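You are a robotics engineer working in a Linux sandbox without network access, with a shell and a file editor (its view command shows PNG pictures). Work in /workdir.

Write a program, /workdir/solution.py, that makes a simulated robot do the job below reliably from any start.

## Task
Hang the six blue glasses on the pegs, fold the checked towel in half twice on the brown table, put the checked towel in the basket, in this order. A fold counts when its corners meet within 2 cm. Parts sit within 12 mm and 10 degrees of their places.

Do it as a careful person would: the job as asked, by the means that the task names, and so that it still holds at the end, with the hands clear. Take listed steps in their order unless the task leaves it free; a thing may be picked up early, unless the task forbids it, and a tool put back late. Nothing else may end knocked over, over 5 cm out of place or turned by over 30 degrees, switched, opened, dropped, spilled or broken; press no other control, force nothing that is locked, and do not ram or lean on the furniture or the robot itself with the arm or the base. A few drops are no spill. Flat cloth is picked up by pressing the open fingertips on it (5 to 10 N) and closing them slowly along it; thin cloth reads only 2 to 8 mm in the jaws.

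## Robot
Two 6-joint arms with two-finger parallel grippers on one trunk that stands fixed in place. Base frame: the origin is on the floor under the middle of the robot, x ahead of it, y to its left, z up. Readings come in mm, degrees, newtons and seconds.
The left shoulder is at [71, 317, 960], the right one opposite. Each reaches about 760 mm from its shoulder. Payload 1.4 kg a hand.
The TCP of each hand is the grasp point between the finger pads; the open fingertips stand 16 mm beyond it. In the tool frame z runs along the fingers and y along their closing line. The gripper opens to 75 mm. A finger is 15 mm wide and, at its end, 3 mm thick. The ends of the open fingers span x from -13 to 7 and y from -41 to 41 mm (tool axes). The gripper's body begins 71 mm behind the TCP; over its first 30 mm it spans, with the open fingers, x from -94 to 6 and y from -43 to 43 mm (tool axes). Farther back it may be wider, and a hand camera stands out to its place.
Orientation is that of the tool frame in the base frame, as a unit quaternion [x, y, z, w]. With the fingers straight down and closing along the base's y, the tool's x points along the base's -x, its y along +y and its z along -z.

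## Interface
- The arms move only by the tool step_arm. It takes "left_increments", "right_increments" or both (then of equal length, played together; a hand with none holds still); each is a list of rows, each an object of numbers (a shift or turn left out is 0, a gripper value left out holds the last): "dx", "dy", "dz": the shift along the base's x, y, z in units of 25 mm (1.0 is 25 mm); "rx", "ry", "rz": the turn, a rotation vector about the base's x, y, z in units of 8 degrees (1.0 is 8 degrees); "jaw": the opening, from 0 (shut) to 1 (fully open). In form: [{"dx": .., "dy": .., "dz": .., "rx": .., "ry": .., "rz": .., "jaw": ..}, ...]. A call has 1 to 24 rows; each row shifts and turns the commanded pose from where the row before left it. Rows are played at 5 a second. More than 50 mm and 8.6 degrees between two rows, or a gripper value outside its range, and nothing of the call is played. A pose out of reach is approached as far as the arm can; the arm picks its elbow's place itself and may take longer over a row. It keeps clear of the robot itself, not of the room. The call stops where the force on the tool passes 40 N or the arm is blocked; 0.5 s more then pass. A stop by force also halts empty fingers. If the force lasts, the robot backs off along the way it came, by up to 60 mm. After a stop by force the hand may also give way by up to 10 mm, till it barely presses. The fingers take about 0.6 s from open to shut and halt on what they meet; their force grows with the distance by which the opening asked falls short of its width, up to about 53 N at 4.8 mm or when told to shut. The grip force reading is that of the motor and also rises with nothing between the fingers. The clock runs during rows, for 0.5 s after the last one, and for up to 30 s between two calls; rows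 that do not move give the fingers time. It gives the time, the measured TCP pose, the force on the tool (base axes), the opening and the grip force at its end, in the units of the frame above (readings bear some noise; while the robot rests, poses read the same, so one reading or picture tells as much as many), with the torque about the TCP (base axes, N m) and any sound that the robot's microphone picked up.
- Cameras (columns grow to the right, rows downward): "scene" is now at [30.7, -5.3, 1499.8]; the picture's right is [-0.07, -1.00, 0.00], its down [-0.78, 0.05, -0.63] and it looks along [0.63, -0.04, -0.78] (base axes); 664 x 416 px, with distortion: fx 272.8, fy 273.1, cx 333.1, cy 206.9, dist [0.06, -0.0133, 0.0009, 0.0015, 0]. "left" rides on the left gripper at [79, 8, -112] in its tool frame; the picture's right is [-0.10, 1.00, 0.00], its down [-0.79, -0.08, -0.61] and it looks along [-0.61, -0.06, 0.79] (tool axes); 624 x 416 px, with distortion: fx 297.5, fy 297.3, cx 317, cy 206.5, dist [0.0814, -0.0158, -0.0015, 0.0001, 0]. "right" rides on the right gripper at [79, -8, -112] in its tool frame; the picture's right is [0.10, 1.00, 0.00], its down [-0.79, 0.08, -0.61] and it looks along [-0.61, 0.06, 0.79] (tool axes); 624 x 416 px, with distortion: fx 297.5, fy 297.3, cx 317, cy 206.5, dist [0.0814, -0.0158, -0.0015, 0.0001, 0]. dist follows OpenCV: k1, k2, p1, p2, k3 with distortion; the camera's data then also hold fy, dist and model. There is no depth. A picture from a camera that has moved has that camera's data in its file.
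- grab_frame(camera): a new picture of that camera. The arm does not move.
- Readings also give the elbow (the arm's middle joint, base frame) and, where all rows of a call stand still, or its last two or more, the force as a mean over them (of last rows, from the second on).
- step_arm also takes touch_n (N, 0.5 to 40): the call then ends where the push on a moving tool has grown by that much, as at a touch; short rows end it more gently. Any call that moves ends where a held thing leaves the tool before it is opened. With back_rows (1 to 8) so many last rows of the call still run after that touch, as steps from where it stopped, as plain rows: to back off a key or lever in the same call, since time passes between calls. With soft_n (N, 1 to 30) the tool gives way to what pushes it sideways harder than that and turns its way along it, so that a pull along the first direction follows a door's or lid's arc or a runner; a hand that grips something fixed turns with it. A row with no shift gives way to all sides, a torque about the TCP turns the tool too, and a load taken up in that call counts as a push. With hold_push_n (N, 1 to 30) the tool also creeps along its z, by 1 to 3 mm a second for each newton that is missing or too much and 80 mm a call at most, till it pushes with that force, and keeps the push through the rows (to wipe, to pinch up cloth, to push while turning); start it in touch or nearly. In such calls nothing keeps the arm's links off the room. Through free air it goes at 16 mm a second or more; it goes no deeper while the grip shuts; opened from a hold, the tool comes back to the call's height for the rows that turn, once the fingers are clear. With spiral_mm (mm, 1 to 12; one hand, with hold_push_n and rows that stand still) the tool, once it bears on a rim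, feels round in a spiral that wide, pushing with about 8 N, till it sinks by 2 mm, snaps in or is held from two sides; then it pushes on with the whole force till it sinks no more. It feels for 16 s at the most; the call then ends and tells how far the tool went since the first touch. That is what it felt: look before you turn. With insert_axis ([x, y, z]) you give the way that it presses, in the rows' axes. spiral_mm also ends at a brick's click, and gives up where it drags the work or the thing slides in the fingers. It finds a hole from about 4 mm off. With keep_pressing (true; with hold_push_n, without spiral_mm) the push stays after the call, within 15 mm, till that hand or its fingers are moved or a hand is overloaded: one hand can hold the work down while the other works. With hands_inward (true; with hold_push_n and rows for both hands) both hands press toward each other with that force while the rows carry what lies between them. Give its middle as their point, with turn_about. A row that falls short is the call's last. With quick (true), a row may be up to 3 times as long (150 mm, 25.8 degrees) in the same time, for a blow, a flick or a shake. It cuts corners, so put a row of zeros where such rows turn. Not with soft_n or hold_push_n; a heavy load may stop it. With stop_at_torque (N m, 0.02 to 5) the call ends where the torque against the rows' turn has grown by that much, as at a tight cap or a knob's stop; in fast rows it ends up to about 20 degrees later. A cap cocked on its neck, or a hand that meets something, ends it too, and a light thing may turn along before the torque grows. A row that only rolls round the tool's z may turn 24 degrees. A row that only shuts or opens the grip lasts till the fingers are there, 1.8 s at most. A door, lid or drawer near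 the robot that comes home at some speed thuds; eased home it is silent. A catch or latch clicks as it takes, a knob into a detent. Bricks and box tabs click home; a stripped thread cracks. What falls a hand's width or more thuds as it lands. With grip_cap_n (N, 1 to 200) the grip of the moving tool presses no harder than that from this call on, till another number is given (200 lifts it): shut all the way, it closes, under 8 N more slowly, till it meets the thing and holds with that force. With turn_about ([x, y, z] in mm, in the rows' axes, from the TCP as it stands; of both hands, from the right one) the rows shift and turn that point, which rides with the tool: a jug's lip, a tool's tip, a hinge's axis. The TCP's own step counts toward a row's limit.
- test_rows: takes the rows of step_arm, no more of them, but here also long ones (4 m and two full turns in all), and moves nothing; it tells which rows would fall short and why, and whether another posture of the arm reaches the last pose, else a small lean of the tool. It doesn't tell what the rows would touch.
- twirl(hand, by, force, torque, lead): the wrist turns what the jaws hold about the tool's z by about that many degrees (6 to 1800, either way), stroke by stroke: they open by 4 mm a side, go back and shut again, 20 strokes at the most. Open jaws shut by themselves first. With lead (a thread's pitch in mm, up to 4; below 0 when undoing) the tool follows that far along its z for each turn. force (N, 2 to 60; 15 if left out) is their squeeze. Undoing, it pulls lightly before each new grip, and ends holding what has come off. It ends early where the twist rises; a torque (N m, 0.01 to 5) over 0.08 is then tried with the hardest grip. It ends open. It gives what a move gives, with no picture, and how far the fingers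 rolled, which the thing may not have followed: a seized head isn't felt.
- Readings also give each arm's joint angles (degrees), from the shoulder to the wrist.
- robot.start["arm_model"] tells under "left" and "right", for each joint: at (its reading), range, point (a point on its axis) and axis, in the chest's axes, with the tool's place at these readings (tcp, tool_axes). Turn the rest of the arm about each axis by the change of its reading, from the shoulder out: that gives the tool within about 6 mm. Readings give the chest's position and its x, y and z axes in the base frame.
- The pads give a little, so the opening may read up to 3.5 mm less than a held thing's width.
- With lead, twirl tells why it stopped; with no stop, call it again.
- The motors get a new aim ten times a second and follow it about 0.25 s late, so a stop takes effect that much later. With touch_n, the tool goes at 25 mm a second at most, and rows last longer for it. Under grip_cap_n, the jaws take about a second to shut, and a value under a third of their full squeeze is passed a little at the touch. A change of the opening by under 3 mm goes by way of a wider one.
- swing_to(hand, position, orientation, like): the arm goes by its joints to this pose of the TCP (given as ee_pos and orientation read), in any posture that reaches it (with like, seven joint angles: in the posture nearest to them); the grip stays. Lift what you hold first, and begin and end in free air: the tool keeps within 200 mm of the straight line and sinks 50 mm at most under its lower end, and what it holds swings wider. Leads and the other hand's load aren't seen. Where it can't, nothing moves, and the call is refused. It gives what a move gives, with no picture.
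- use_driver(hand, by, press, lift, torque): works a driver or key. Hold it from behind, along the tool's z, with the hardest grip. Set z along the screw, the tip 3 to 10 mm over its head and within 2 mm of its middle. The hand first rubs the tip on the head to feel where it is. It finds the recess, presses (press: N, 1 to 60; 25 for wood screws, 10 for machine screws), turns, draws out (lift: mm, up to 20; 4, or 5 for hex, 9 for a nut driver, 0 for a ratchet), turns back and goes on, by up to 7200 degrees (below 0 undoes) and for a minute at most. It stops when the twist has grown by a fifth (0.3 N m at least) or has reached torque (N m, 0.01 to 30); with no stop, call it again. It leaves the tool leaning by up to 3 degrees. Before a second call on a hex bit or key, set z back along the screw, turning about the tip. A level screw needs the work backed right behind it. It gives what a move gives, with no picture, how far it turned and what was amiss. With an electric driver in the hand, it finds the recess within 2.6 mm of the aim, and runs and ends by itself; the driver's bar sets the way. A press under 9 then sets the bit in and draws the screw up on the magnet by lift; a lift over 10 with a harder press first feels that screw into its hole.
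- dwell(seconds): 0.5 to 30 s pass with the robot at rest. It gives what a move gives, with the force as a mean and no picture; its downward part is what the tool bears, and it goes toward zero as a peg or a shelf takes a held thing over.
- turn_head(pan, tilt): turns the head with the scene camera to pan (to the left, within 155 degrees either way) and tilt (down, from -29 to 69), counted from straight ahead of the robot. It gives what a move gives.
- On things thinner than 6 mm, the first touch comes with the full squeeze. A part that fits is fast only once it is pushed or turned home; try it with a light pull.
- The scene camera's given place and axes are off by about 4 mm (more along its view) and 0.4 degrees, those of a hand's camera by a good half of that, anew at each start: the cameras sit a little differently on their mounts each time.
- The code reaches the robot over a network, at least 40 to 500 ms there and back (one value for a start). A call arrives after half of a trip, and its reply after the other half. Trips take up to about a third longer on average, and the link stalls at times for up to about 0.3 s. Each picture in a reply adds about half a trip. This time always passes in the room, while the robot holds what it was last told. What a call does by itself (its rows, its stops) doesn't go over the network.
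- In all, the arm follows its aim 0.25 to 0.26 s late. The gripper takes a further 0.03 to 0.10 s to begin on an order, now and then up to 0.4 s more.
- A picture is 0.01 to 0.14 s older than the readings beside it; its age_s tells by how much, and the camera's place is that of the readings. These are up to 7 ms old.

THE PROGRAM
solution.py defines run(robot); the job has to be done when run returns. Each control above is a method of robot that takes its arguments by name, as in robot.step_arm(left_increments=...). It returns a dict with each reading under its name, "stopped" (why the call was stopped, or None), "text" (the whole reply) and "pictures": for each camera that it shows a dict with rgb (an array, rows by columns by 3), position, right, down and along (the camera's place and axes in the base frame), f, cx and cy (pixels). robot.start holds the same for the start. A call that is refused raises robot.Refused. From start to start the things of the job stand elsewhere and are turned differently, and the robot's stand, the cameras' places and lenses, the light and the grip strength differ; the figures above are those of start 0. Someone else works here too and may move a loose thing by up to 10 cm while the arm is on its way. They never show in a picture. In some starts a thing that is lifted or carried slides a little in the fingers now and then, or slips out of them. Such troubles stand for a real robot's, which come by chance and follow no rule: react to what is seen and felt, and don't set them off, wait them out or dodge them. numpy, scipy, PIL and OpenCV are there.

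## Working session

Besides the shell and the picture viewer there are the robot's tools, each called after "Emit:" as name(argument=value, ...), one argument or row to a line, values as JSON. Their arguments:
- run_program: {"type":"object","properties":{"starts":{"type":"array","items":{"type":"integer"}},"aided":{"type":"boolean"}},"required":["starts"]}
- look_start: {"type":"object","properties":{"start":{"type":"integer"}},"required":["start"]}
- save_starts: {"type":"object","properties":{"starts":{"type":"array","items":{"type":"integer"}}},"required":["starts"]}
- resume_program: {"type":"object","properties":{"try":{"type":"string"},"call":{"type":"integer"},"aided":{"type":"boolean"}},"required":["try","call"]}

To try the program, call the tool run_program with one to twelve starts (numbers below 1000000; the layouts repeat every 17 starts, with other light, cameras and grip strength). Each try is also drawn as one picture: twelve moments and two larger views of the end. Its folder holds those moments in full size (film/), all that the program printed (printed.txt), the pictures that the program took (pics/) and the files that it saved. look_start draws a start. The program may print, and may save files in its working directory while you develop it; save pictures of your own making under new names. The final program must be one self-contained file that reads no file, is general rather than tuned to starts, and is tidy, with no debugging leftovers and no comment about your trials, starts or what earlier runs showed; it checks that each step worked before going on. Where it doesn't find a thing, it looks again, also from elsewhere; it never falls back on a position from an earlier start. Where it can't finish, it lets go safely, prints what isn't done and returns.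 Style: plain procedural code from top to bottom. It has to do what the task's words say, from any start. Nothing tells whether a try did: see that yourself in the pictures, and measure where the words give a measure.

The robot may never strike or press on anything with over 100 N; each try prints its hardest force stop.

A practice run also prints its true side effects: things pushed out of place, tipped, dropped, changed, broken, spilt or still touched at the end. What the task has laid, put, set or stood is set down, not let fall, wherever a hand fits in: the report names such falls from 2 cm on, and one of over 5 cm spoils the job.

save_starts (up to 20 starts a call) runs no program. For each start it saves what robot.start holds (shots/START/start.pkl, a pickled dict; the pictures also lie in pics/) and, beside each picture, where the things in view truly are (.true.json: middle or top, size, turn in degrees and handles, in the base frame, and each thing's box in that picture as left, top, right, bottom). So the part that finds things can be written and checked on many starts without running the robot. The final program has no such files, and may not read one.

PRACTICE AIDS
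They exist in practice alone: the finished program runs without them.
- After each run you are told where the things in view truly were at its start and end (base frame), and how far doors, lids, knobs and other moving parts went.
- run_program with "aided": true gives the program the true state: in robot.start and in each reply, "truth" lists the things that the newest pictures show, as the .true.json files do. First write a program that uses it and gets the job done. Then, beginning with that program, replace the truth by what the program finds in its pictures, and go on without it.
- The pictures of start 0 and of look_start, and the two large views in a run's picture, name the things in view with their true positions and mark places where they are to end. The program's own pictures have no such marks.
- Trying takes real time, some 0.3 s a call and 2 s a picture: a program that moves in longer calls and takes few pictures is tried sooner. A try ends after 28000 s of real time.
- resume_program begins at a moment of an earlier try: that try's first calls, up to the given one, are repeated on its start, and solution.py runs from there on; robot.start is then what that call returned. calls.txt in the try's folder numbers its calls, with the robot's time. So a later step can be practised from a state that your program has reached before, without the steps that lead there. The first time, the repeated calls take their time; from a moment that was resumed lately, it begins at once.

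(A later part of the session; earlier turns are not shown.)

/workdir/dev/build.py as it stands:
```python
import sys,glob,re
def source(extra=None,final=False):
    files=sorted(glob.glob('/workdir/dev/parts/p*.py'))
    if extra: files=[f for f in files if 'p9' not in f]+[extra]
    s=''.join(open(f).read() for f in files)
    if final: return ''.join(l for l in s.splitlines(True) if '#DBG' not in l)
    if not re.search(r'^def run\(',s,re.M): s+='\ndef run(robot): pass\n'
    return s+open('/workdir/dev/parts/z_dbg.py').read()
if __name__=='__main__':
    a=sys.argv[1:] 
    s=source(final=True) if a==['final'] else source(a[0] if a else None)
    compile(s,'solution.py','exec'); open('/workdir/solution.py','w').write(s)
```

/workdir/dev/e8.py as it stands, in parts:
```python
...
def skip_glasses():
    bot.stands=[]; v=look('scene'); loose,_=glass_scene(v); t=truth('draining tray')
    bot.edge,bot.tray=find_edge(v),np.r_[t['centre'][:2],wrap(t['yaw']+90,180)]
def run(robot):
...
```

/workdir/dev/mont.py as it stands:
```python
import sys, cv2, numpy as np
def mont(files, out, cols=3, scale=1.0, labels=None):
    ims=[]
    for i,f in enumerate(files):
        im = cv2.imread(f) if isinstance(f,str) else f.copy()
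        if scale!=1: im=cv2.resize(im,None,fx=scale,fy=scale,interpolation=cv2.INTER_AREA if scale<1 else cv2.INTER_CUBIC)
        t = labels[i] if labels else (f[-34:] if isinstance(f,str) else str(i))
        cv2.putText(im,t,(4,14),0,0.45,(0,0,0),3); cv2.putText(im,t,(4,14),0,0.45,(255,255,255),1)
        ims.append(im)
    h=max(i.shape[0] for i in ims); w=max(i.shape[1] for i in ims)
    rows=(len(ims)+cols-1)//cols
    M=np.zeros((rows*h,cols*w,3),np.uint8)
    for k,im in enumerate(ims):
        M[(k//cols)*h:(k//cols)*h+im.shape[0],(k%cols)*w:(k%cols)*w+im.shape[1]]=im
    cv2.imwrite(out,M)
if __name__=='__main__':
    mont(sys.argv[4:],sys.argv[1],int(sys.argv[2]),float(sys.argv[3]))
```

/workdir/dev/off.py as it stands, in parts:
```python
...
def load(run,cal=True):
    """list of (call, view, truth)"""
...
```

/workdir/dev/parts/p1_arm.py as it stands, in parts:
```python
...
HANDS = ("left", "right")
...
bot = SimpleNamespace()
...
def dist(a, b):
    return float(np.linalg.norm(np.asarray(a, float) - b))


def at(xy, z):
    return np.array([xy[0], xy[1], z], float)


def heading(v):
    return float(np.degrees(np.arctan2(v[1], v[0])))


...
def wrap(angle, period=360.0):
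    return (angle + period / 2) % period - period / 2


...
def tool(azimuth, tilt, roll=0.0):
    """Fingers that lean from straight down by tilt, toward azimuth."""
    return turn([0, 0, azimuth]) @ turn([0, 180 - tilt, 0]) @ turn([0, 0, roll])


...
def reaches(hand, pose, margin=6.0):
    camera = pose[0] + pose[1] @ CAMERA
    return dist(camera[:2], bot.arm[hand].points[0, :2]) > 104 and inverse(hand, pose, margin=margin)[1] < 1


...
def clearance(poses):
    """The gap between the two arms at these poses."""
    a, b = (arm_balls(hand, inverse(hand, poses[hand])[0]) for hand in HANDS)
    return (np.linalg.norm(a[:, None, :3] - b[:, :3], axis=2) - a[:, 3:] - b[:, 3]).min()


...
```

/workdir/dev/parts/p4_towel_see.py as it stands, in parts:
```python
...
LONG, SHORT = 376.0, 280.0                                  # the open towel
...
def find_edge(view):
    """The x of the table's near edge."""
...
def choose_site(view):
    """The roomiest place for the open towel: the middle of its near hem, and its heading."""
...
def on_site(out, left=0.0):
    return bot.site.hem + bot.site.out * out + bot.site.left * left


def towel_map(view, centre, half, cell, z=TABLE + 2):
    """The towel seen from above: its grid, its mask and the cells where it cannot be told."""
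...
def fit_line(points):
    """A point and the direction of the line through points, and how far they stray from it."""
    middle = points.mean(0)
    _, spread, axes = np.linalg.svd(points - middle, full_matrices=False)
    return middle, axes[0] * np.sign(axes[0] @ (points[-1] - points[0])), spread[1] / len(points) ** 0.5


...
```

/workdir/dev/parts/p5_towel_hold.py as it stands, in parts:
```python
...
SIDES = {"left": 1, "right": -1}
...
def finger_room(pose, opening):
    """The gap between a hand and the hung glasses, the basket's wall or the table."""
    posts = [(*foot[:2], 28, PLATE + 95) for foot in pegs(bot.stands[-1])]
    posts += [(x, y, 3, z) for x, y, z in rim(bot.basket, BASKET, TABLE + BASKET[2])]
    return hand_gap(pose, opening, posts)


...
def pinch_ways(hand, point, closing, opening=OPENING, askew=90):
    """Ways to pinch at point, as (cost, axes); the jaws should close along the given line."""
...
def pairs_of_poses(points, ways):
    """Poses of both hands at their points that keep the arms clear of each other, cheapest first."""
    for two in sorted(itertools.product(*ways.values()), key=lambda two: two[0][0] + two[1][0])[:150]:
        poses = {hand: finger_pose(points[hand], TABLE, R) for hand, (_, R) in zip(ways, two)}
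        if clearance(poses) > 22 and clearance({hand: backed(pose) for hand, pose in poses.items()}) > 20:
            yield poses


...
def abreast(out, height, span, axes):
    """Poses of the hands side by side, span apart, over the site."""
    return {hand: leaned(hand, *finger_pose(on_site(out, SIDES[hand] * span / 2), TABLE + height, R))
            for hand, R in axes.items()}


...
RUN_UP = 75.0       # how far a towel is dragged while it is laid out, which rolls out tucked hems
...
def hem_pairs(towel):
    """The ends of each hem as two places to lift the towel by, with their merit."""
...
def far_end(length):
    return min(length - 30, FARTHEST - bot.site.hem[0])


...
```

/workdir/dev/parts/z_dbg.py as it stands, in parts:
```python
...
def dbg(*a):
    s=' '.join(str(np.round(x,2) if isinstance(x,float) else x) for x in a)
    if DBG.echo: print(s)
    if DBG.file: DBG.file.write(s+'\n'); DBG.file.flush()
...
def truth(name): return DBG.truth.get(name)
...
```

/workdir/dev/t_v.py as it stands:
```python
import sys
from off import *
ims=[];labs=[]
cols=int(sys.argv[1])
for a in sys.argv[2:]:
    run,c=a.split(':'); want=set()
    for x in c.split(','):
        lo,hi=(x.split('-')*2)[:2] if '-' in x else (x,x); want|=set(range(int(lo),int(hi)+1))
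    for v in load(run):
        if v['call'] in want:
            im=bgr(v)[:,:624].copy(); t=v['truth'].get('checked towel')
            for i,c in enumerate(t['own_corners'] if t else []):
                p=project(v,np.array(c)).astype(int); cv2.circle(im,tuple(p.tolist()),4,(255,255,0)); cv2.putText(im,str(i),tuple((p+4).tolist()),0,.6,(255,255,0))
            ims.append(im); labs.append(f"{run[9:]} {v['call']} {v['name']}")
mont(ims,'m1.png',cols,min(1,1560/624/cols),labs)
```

```bash
cd /workdir/dev; cat > sum.sh <<'E'
for d in /workdir/runs/$1_start*; do echo -n "${d##*start}: "; sed -n '/MARK glasses/,$p' $d/log.txt | grep -E 'VARIANT|PINCH|MISS|SCORE|chosen|CRASH|Error' | sed -E "s/SCORE (seen|last).*open ([0-9.]*).*/[\2]/; s/VARIANT //; s/PINCH //; s/'left': /L/; s/'right': /R/; s/chosen ([0-9]*).*/m\1/; s/; the commanded.*//; s/stopped in row//; s/SCORE //; s/ t [0-9.]*//" | cut -c1-110 | tr '\n' ' '; echo; done
E
sh sum.sh 012
```

```text
101: 
85: 
86: 
87: 
89: 0 30 42 2 [0.21] m72 {L2.0, R6.8} [0.53] m316 {L2.0, R2.4} [0.59] m334 {L0.0, R3.1} MISS the fingers did not catch the towel [0.58] m382 {L2.0, R2.0} [0.58] m231 {L2.0, R2.0} [0.58] m362 {L2.0, R3.4} [0.58] 
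91: 
92: 
93: 
94: 
96: 
98: 
99: 
```

```bash
cd /workdir/dev; python3 - <<'E'
p='e8.py'; s=open(p).read()
s=s.replace("; t=truth('draining tray')\n    bot.edge,bot.tray=find_edge(v),np.r_[t['centre'][:2],wrap(t['yaw']+90,180)]","; P=np.array(loose)[:,:2]; _,d,_=fit_line(P)\n    bot.edge,bot.tray=find_edge(v),np.r_[P.mean(0),wrap(heading(d)-90,180)]; dbg('tray',bot.tray); bot.tray_seen=bot.tray[:2]")
open(p,'w').write(s)
E
python3 build.py e8.py; python3 show5.py 4 012_start89 >/dev/null; grep -E "^pairs|^lift|^chosen|^stretch" ../runs/012_start89/log.txt | cut -c1-200
```

```text
pairs [(73, False, [[467.0, -122.0], [462.0, 67.0]]), (71, False, [[462.0, 67.0], [483.0, -113.0]]), (61, False, [[422.0, -86.0], [462.0, 67.0]]), (55, False, [[467.0, -122.0], [516.0, 29.0]])]
lift: span 185 swing -3.47 twists [ 22. -13.] kept 1 lean 14
chosen 72.92
lift: span 185 swing -0.89 twists [ 25. -11.] kept 1 lean 0
stretch 185.0 -0.52
stretch 213.0 -1.66
stretch 241.0 0.29
stretch 269.0 0.59
stretch 297.0 4.26
stretch 325.0 17.02
pairs [(317, True, [[624.0, -197.0], [603.0, 93.0]]), (191, True, [[507.0, -107.0], [604.0, -209.0]]), (108, False, [[621.0, -219.0], [596.0, 85.0]]), (105, False, [[621.0, -219.0], [478.0, 69.0]])]
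lift: span 272.68 swing -8.51 twists [-39.  59.] kept 0 lean 0
chosen 316.64
lift: span 240.47 swing -8.18 twists [-39.  60.] kept 1 lean 14
stretch 240.47 -0.69
stretch 268.47 9.03
stretch 296.47 26.58
pairs [(334, True, [[434.0, 61.0], [488.0, -138.0]]), (223, True, [[579.0, 92.0], [448.0, 75.0]]), (113, False, [[509.0, -210.0], [599.0, 100.0]]), (111, False, [[606.0, -184.0], [448.0, 64.0]])]
lift: span 193.58 swing -17.92 twists [-90. -61.] kept 1 lean 0
chosen 334.05
pairs [(383, True, [[431.0, 58.0], [497.0, -185.0]]), (213, True, [[579.0, 86.0], [446.0, 71.0]]), (110, False, [[604.0, -182.0], [446.0, 61.0]]), (110, False, [[596.0, -214.0], [446.0, 61.0]])]
lift: span 253.82 swing -14.92 twists [-90.  75.] kept 0 lean 0
chosen 382.99
lift: span 255.34 swing -14.4 twists [-90.  76.] kept 1 lean 0
stretch 255.34 -0.71
stretch 283.34 0.02
stretch 311.34 7.54
stretch 339.34 31.3
pairs [(441, True, [[399.0, 100.0], [371.0, -209.0]]), (406, True, [[565.0, -216.0], [598.0, 98.0]]), (249, True, [[385.0, -224.0], [540.0, -230.0]]), (232, True, [[578.0, 106.0], [436.0, 109.0]])]
lift: span 121.47 swing -91.07 twists [-90. -33.] kept 0 lean 14
chosen 231.56
lift: span 135.58 swing -94.35 twists [-90. -36.] kept 1 lean 0
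stretch 135.58 2.01
stretch 163.58 21.41
pairs [(362, True, [[612.0, 37.0], [323.0, 80.0]]), (342, True, [[307.0, 69.0], [296.0, -86.0]]), (226, True, [[313.0, -106.0], [468.0, -122.0]]), (130, False, [[607.0, -126.0], [320.0, 71.0]])]
lift: span 285.67 swing -83.2 twists [-90. -84.] kept 1 lean 0
chosen 362.19
lift: span 278.87 swing -84.2 twists [-90. -85.] kept 1 lean 0
stretch 278.87 2.84
stretch 306.87 16.37
```

View /workdir/dev/m1.png

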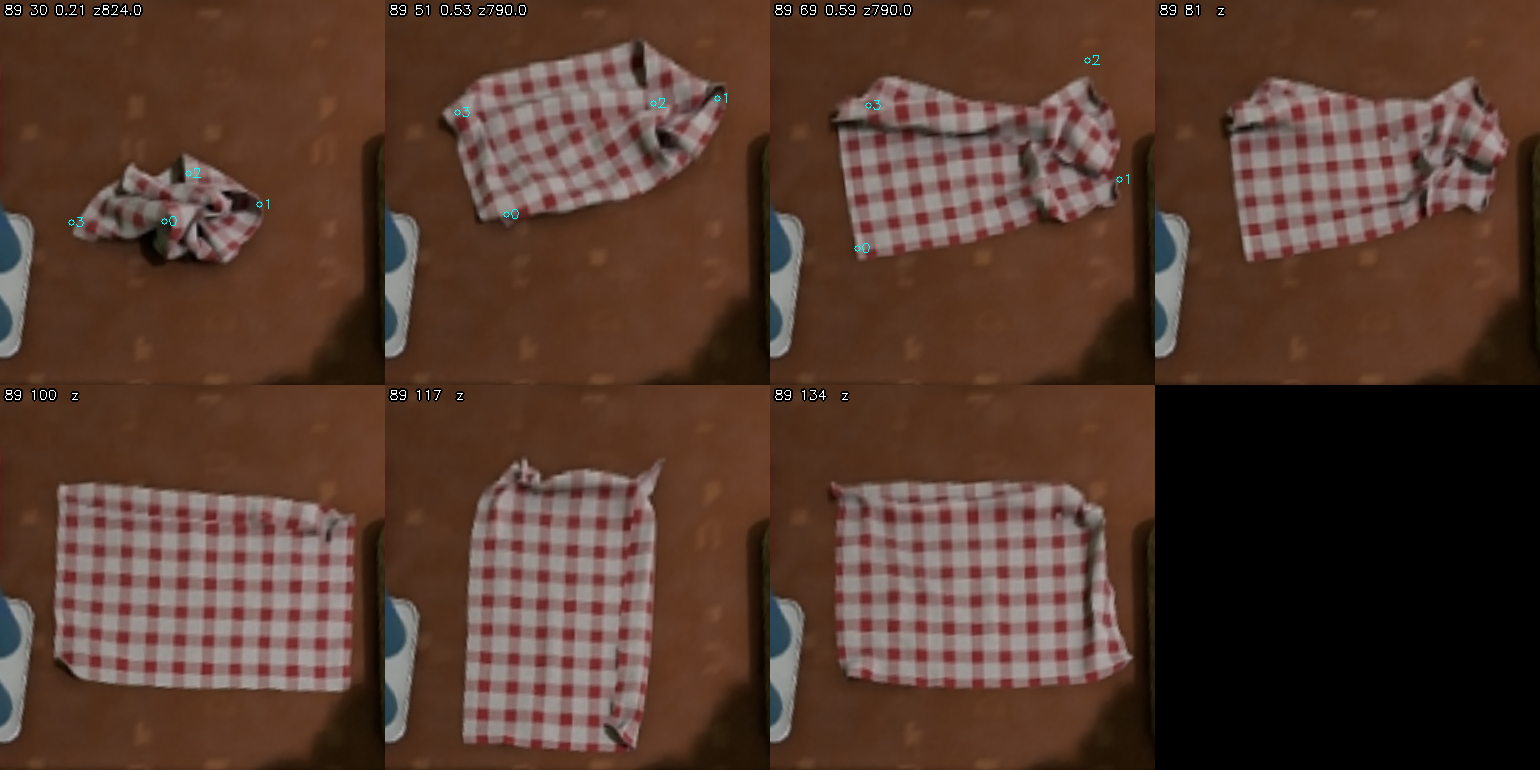

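```bash
cd /workdir/dev; grep -E 'look (left|right)' ../runs/012_start89/log.txt | tail -12 | cut -c1-110; python3 t_v.py 3 012_start89:32,53,71,83,102,119
cat > t_inf.py <<'E'
from off import *
run,call=sys.argv[1],int(sys.argv[2])
keep=pickle.load(open(f'/workdir/runs/{run}/mark_glasses.pkl','rb'))[1]
v=[v for v in load(run) if v['call']==call][0]
for k in ('stands','tray','edge'): setattr(bot,k,keep[k])
bot.diagonal,bot.over,bot.tip_in,bot.lobe_in=0,30,42,2
choose_site(v); t=towel_map(v,on_site(150),345,1.5)
m,pair=max(hem_pairs(t),key=lambda p:p[0]); places=dict(zip(HANDS,sorted(pair,key=lambda p:-p.at[1])))
ways={h:pinch_ways(h,p.at,p.inward)[:18] for h,p in places.items()}; print({h:len(w) for h,w in ways.items()})
for poses in itertools.islice(pairs_of_poses({h:p.at for h,p in places.items()},ways),2):
    print(poses); span=dist(*[p for p,_ in poses.values()])-8
    for az in (90,45,0):
      ax={h:tool(-SIDES[h]*az,0) for h in HANDS}
      for pl in ((-bot.site.spare - RUN_UP, LONG - 20), (far_end(SHORT), 25),(20-bot.site.spare,LONG)):
        st=abreast(*pl,span,ax); print(az,pl,round(clearance(st)),[(reaches(h,p,7),reaches(h,p,6),round(finger_room(p,0))) for h,p in st.items()])
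E
python3 t_inf.py 012_start89 100 | tail -12
```

```text
   [32] look left [[460, -11, 751], [474, -127, 763], [480, -36, 813], [459, 106, 751]] 0.21 824.0
   [33] look right [[460, -11, 751], [474, -127, 763], [480, -36, 813], [459, 106, 751]] 0.21 824.0
   [53] look left [[468, 43, 753], [608, -219, 759], [607, -141, 752], [597, 105, 751]] 0.53 790.0
   [54] look right [[468, 43, 753], [608, -219, 759], [607, -141, 752], [597, 105, 751]] 0.53 790.0
   [71] look left [[425, 85, 754], [502, -237, 768], [660, -202, 753], [602, 71, 756]] 0.59 790.0
   [72] look right [[425, 85, 754], [502, -237, 768], [660, -202, 753], [602, 71, 756]] 0.59 790.0
   [83] look left
   [84] look right
   [102] look left
   [103] look right
   [119] look left
   [120] look right
       [-0. ,  0. , -1. ]])), 'right': (array([ 371.3, -215.5,  750. ]), array([[ 0., -1., -0.],
       [-1., -0.,  0.],
       [-0.,  0., -1.]]))}
90 (np.float64(-81.56110538007016), 356.0) 155 [(True, True, 375), (True, True, 316)]
90 (250.0, 25) 109 [(True, True, 22), (True, True, 43)]
90 (np.float64(13.43889461992984), 376.0) 151 [(True, True, 344), (True, True, 328)]
45 (np.float64(-81.56110538007016), 356.0) 217 [(True, True, 375), (False, False, 318)]
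45 (250.0, 25) 146 [(True, True, 39), (True, True, 39)]
45 (np.float64(13.43889461992984), 376.0) 188 [(True, True, 345), (True, True, 330)]
0 (np.float64(-81.56110538007016), 356.0) 255 [(True, True, 375), (False, False, 317)]
0 (250.0, 25) 188 [(True, True, 36), (True, True, 38)]
0 (np.float64(13.43889461992984), 376.0) 225 [(True, True, 345), (True, True, 330)]
```

View /workdir/dev/m1.png

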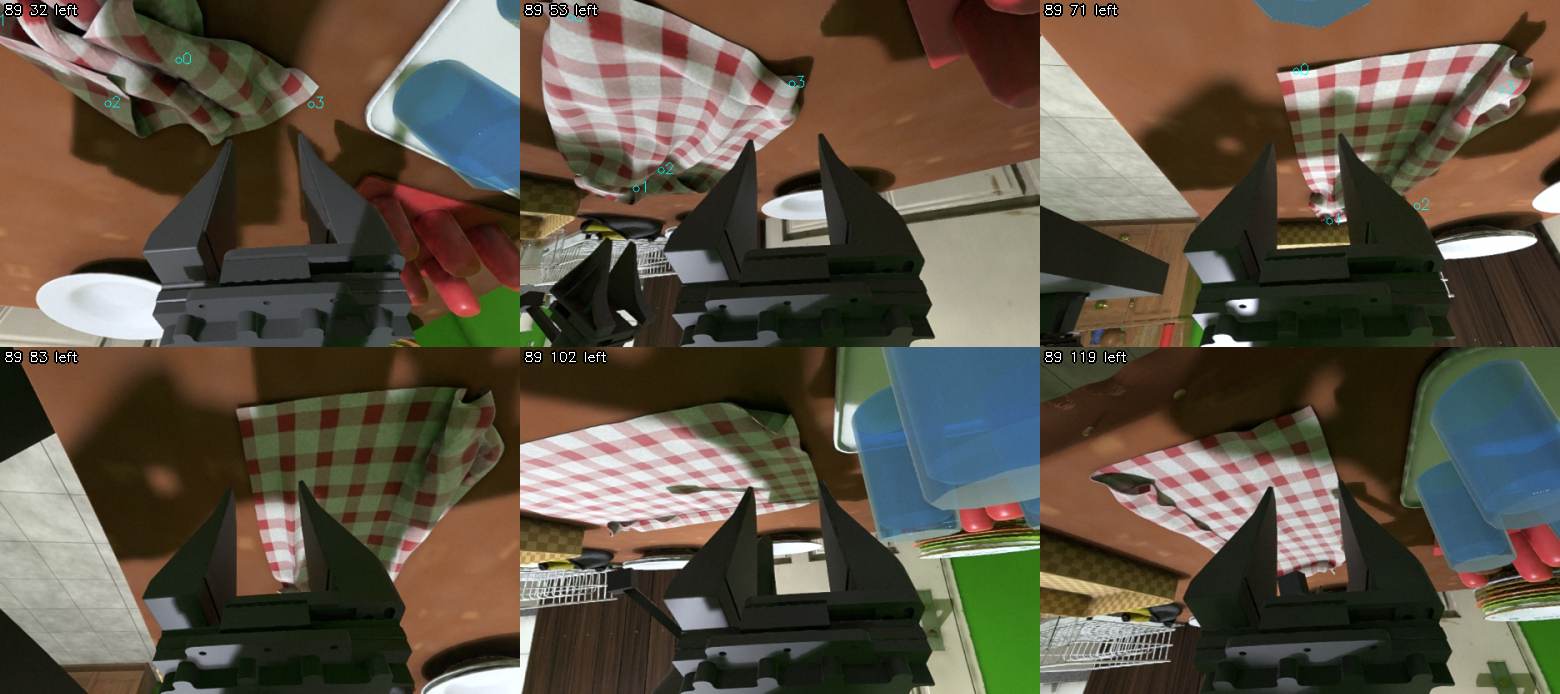

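```bash
cd /workdir/dev; wc -l parts/*.py e8.py; cat parts/p1_arm.py
```

```text
  342 parts/p1_arm.py
  304 parts/p2_cam.py
  310 parts/p3_glass.py
  208 parts/p4_towel_see.py
  340 parts/p5_towel_hold.py
   52 parts/z_dbg.py
  193 e8.py
 1749 total
"""Hang six glasses on their pegs, spread and fold the towel twice, lay it in the basket.

Lengths are in mm and angles in degrees, in the robot's base frame.
A pose is a pair (place of the fingertips, rotation matrix of the tool).
"""
import itertools
from types import SimpleNamespace

import cv2
import numpy as np
from scipy import ndimage as ndi
from scipy.optimize import minimize
from scipy.spatial.transform import Rotation

HANDS = ("left", "right")
TABLE = 750.0
UP = np.array([0.0, 0.0, 1.0])
TIP = np.array([5.0, 0.0, 16.0])                            # fingertips in the tool frame
CAMERA = np.array([80.0, 0.0, -135.0])                      # a hand's camera, from the fingertips
FULL_JAW = 75.0
POSTURE = np.array([0.0, 30.0, 88.0, 38.0, 90.0, 0.0])      # usual joint angles at work
ELBOW_BEND = 31.0                                           # a straighter arm reads false forces
FRICTION = np.array([0.22, 1.0, 1.0, 0.98, 0.76, 0.85])     # how far each joint trails its aim
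DROOP = np.array([0.0, -0.1, 0.2, 0.15, 0.1, 0.05])         # where it rests without friction
STIFFNESS = np.array([80.0, 80.0, 80.0, 10.0, 10.0, 10.0])  # N m per radian

bot = SimpleNamespace()


class Trouble(Exception):
    """A step cannot be finished."""


class Miss(Exception):
    """One attempt at a step went wrong; another may work."""


# ---------------------------------------------------------------- geometry

def unit(v):
    return np.asarray(v, float) / (np.linalg.norm(v) + 1e-12)


def dist(a, b):
    return float(np.linalg.norm(np.asarray(a, float) - b))


def at(xy, z):
    return np.array([xy[0], xy[1], z], float)


def heading(v):
    return float(np.degrees(np.arctan2(v[1], v[0])))


def toward(angle):
    return np.array([np.cos(np.radians(angle)), np.sin(np.radians(angle))])


def wrap(angle, period=360.0):
    return (angle + period / 2) % period - period / 2


def turn(vector):
    """Rotation matrix of a rotation vector given in degrees."""
    return cv2.Rodrigues(np.radians(np.asarray(vector, float)))[0]


def turn_between(a, b):
    """Rotation vector, in degrees, that takes the axes a to the axes b."""
    return np.degrees(Rotation.from_matrix(b @ a.T).as_rotvec())


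def tool(azimuth, tilt, roll=0.0):
    """Fingers that lean from straight down by tilt, toward azimuth."""
    return turn([0, 0, azimuth]) @ turn([0, 180 - tilt, 0]) @ turn([0, 0, roll])


# ---------------------------------------------------------------- kinematics

def read_arm_model(start, hand):
    model = start["arm_model"][hand]
    chest, axes = np.array(start["chest position"]), np.array(start["chest axes"]).T
    used = [i for i, (low, high) in enumerate(model["range"]) if high > low]
    tool_axes = Rotation.from_matrix(axes @ np.array(model["tool_axes"]).T).as_matrix()
    return SimpleNamespace(
        used=used, zero=np.array(model["at"])[used], range=np.array(model["range"])[used].T,
        points=np.array(model["point"])[used] @ axes.T + chest,
        axes=np.array([unit(axes @ model["axis"][i]) for i in used]),
        tip=axes @ model["tcp"] + chest + tool_axes @ TIP, tool=tool_axes,
        side=np.zeros(6),       # which way each joint last turned, from -1 to 1
        errors=np.zeros(24))    # offset, gain and play of the joints, error of the camera's mount


def chain(hand, q):
    """Pose at the joint angles q, and a point and the axis of each joint."""
    arm = bot.arm[hand]
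    R, shift, points, axes = np.eye(3), np.zeros(3), [], []
    for point, axis, angle in zip(arm.points, arm.axes, q - arm.zero):
        points.append(R @ point + shift)
        axes.append(R @ axis)
        step = turn(axis * angle)
        shift, R = shift + R @ (point - step @ point), R @ step
    return R @ arm.tip + shift, R @ arm.tool, np.array(points), np.array(axes)


def forward(hand, q):
    """Pose at the joint angles q, and the joints' Jacobian (per radian)."""
    tip, R, points, axes = chain(hand, q)
    return tip, R, np.c_[np.cross(axes, tip - points), axes].T


def arm_balls(hand, q):
    """Centres and radii of balls that cover an arm, its gripper's body and its camera."""
    tip, R, points, _ = chain(hand, q)
    spine = [*points[1:5], tip - 135 * R[:, 2]]
    balls = [(a + (b - a) * s, 52) for a, b in zip(spine, spine[1:]) for s in np.linspace(0, 1, 6)]
    balls += [(tip + R @ offset, radius) for offset, radius in (
        ((-40, 25, -105), 42), ((-40, -25, -105), 42), ((-5, 0, -50), 28),
        ((40, 0, -150), 22), (CAMERA, 26))]
    return np.array([np.r_[centre, radius] for centre, radius in balls])


def true_joints(q, side, errors):
    """The angles at which the joints truly stand when they read q."""
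    return q + errors[:6] + errors[6:12] * (q - POSTURE) / 50 - errors[12:18] * side


def read_joints(angles, side, errors):
    """What the joints read when they truly stand at these angles."""
    return POSTURE + (angles - true_joints(POSTURE, side, errors)) / (1 + errors[6:12] / 50)


def bearing(hand, p):
    return heading(np.asarray(p)[:2] - bot.arm[hand].points[0, :2])


def inverse(hand, pose, q=None, margin=3.0):
    """True joint angles for a pose, and by how much they fall short of it."""
    arm = bot.arm[hand]
    if q is None:
        q = np.r_[bearing(hand, pose[0]) * arm.axes[0, 2], POSTURE[1:]]
    low, high = true_joints(arm.range + [[margin], [-margin]], 0, arm.errors)
    low[2] = ELBOW_BEND + 1.5 * margin
    weight = np.array([1, 1, 1, 150, 150, 150.0])
    for _ in range(40):
        p, R, J = forward(hand, q)
        miss = weight * np.r_[pose[0] - p, np.radians(turn_between(R, pose[1]))]
        if np.linalg.norm(miss) < 0.1:
            break
        J = J * weight[:, None]
        step = np.degrees(np.linalg.solve(J.T @ J + 50 * np.eye(6), J.T @ miss))
        stuck = ((q <= low) & (step < 0)) | ((q >= high) & (step > 0))
        if stuck.any():
            J[:, stuck] = 0
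            step = np.degrees(np.linalg.solve(J.T @ J + 50 * np.eye(6), J.T @ miss))
        if np.abs(step).max() < 0.005:
            break
        q = np.clip(q + step * min(1.0, 20 / np.abs(step).max()), low, high)
    return q, float(np.linalg.norm(miss))


def reaches(hand, pose, margin=6.0):
    camera = pose[0] + pose[1] @ CAMERA
    return dist(camera[:2], bot.arm[hand].points[0, :2]) > 104 and inverse(hand, pose, margin=margin)[1] < 1


def leaned(hand, p, R):
    """The pose at p with the axes R, leaned outward or inward no more than the arm needs."""
    across = np.cross(at(toward(bearing(hand, p)), 0), UP)
    poses = [(np.asarray(p, float), turn(across * lean) @ R) for lean in
             [*range(0, 80, 5), -8, -16, -24, -32]]
    return next((pose for pose in poses if reaches(hand, pose)), poses[9])


def clearance(poses):
    """The gap between the two arms at these poses."""
    a, b = (arm_balls(hand, inverse(hand, poses[hand])[0]) for hand in HANDS)
    return (np.linalg.norm(a[:, None, :3] - b[:, :3], axis=2) - a[:, 3:] - b[:, 3]).min()


def joints(hand):
    return np.array(bot.now[hand + "_joint angles"], float)[bot.arm[hand].used]


def angles(hand):
    return true_joints(joints(hand), bot.arm[hand].side, bot.arm[hand].errors)


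def where(hand):
    """The true pose of a hand."""
    return forward(hand, angles(hand))[:2]


def width(hand):
    return bot.now[hand + "_width"]


# ---------------------------------------------------------------- motion

def connect(robot):
    bot.robot, bot.now = robot, robot.start
    bot.arm = {hand: read_arm_model(robot.start, hand) for hand in HANDS}
    bot.head_error = np.zeros(6)
    bot.balance = {}
    for hand in HANDS:
        restart_aim(hand, joints(hand), False)


def restart_aim(hand, sent, unsure):
    """Take the place where a hand stands as its aim; sent is what its motors were last told."""
    arm = bot.arm[hand]
    arm.sent, arm.unsure, arm.goal = sent, unsure, angles(hand)
    arm.aim, arm.push = where(hand), np.zeros(3)


def send(targets, jaws=None, **options):
    """Play joint targets, one a row, as the shifts and turns that step_arm takes."""
    count = max(len(qs) for qs in targets.values())
    for first in range(0, count, 24):
        rows = {}
        for hand, qs in targets.items():
            arm = bot.arm[hand]
            poses = [forward(hand, q)[:2] for q in [arm.sent] + qs[first:first + 24]]
            arm.sent = qs[first:first + 24][-1]
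            rows[hand + "_increments"] = []
            for i, ((p0, R0), (p1, R1)) in enumerate(zip(poses, poses[1:])):
                change = np.r_[(p1 - R1 @ TIP - p0 + R0 @ TIP) / 25, turn_between(R0, R1) / 8]
                row = dict(zip(("dx", "dy", "dz", "rx", "ry", "rz"), change.tolist()))
                if jaws and hand in jaws:
                    row["jaw"] = float(np.broadcast_to(jaws[hand], count)[first + i]) / FULL_JAW
                rows[hand + "_increments"].append(row)
        bot.now = bot.robot.step_arm(**rows, **options)
        dbg_call(targets)  #DBG
        if bot.now["stopped"] or "out of reach" in bot.now["text"]:
            for hand in targets:
                restart_aim(hand, joints(hand), True)
            raise Miss(bot.now["stopped"] or "an arm fell short of its pose")


def spring(hand, q, force):
    """How far the aim of the soft joints must lie beyond q to press with this force."""
    return np.degrees(forward(hand, q)[2][:3].T @ force / 1000 / STIFFNESS)


def fit_rows(targets, jaws):
    """Put rows between those that shift or turn more than a row may."""
    count = len(next(iter(targets.values())))
    parts = np.ones(count, int)
    for hand, qs in targets.items():
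        poses = [forward(hand, q)[:2] for q in [bot.arm[hand].sent] + qs]
        for i, ((p0, R0), (p1, R1)) in enumerate(zip(poses, poses[1:])):
            size = max(dist(p0, p1) / 45, np.linalg.norm(turn_between(R0, R1)) / 8.2)
            parts[i] = max(parts[i], int(size) + 1)
    for hand, qs in targets.items():
        before = [bot.arm[hand].sent] + qs
        targets[hand] = [a + (b - a) * (k + 1) / n
                         for a, b, n in zip(before, qs, parts) for k in range(n)]
    return targets, {hand: np.repeat(np.broadcast_to(jaw, count), parts)
                     for hand, jaw in (jaws or {}).items()}


def follow(paths, jaws=None, push=None, **options):
    """Lead the hands along lists of poses, with the joints' friction made up for."""
    targets = {}
    for hand, path in paths.items():
        arm = bot.arm[hand]
        force = np.zeros(3) if push is None else np.asarray(push[hand], float)
        targets[hand] = []
        for i, pose in enumerate(path):
            q, short = inverse(hand, pose, arm.goal)
            if short > 5: dbg("SHORT", hand, pose[0], short, q)  #DBG
            arm.side = np.clip(arm.side + (q - arm.goal) / 0.3, -1, 1)
            share = min(1.0, (i + 1) / min(3, len(path)))
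            sent = (read_joints(q, arm.side, arm.errors) + FRICTION * arm.side - DROOP
                    + spring(hand, q, arm.push + (force - arm.push) * share))
            targets[hand].append(np.clip(sent, arm.range[0] + 2.5, arm.range[1] - 2.5))
            arm.goal = q
        arm.aim, arm.push = path[-1], force
    send(*fit_rows(targets, jaws), **options)


def blend(a, b, share):
    return a[0] + (b[0] - a[0]) * share, turn(turn_between(a[1], b[1]) * share) @ a[1]


def travel(routes, step=35.0, jaws=None, rest=0, **options):
    """Move the hands together in straight legs through poses; step is the mm a row."""
    paths = {hand: [] for hand in routes}
    for leg in range(len(next(iter(routes.values())))):
        ends = {hand: (paths[hand][-1] if leg else bot.arm[hand].aim, route[leg])
                for hand, route in routes.items()}
        count = int(max(max(dist(a[0], b[0]) / step,
                            np.linalg.norm(turn_between(a[1], b[1])) / 6.5)
                        for a, b in ends.values())) + 1
        for hand, (a, b) in ends.items():
            paths[hand] += [blend(a, b, (i + 1) / count) for i in range(count)]
    follow({hand: path + path[-1:] * rest for hand, path in paths.items()}, jaws, **options)


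def go(hand, *route, jaw=None, **options):
    travel({hand: route}, jaws=None if jaw is None else {hand: jaw}, **options)


def raised(pose, by):
    return pose[0] + UP * by, pose[1]


def settle(hands, within=2.5, tries=2):
    """Nudge the joints that keep the hands off their aim."""
    for _ in range(tries):
        targets = {}
        for hand in hands:
            arm = bot.arm[hand]
            p, R, J = forward(hand, angles(hand))
            if dist(p, arm.aim[0]) < within and np.linalg.norm(turn_between(R, arm.aim[1])) < within:
                continue
            miss, held = arm.goal - angles(hand), arm.sent + DROOP - joints(hand)
            onward = miss * arm.side > 0.5 * np.abs(miss)
            effect = np.radians(np.abs(miss)) * np.maximum(np.linalg.norm(J[:3], axis=0), 80)
            off = effect > np.where(onward, 0.8, 1.4)
            arm.side = np.where(off, np.sign(miss), arm.side)
            lead = np.where(onward, held, 0.8 * FRICTION * arm.side)
            sent = read_joints(arm.goal, arm.side, arm.errors) + lead - DROOP
            targets[hand] = [np.where(off, sent, arm.sent)] * 3
        if not targets:
            return
        send(*fit_rows(targets, None))


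def set_jaws(jaws, rows=3):
    """Move the fingers evenly to these openings while the arms keep their aim and push."""
    steps = {hand: np.r_[np.clip(np.linspace(width(hand), jaw, rows + 1)[1:], 0, FULL_JAW), jaw]
             for hand, jaw in jaws.items()}
    # Rows that stand quite still would each wait for the fingers, so the wrist rolls a little.
    rolls = [np.r_[0, 0, 0, 0, 0, 0.3 * ((rows - row) % 2 if row < rows else 0)] for row in range(1, rows + 2)]
    send({hand: [bot.arm[hand].sent + roll for roll in rolls] for hand in jaws}, steps)


def lag(hand):
    """How far a hand stands from its aim."""
    return where(hand)[0] - bot.arm[hand].aim[0]
```

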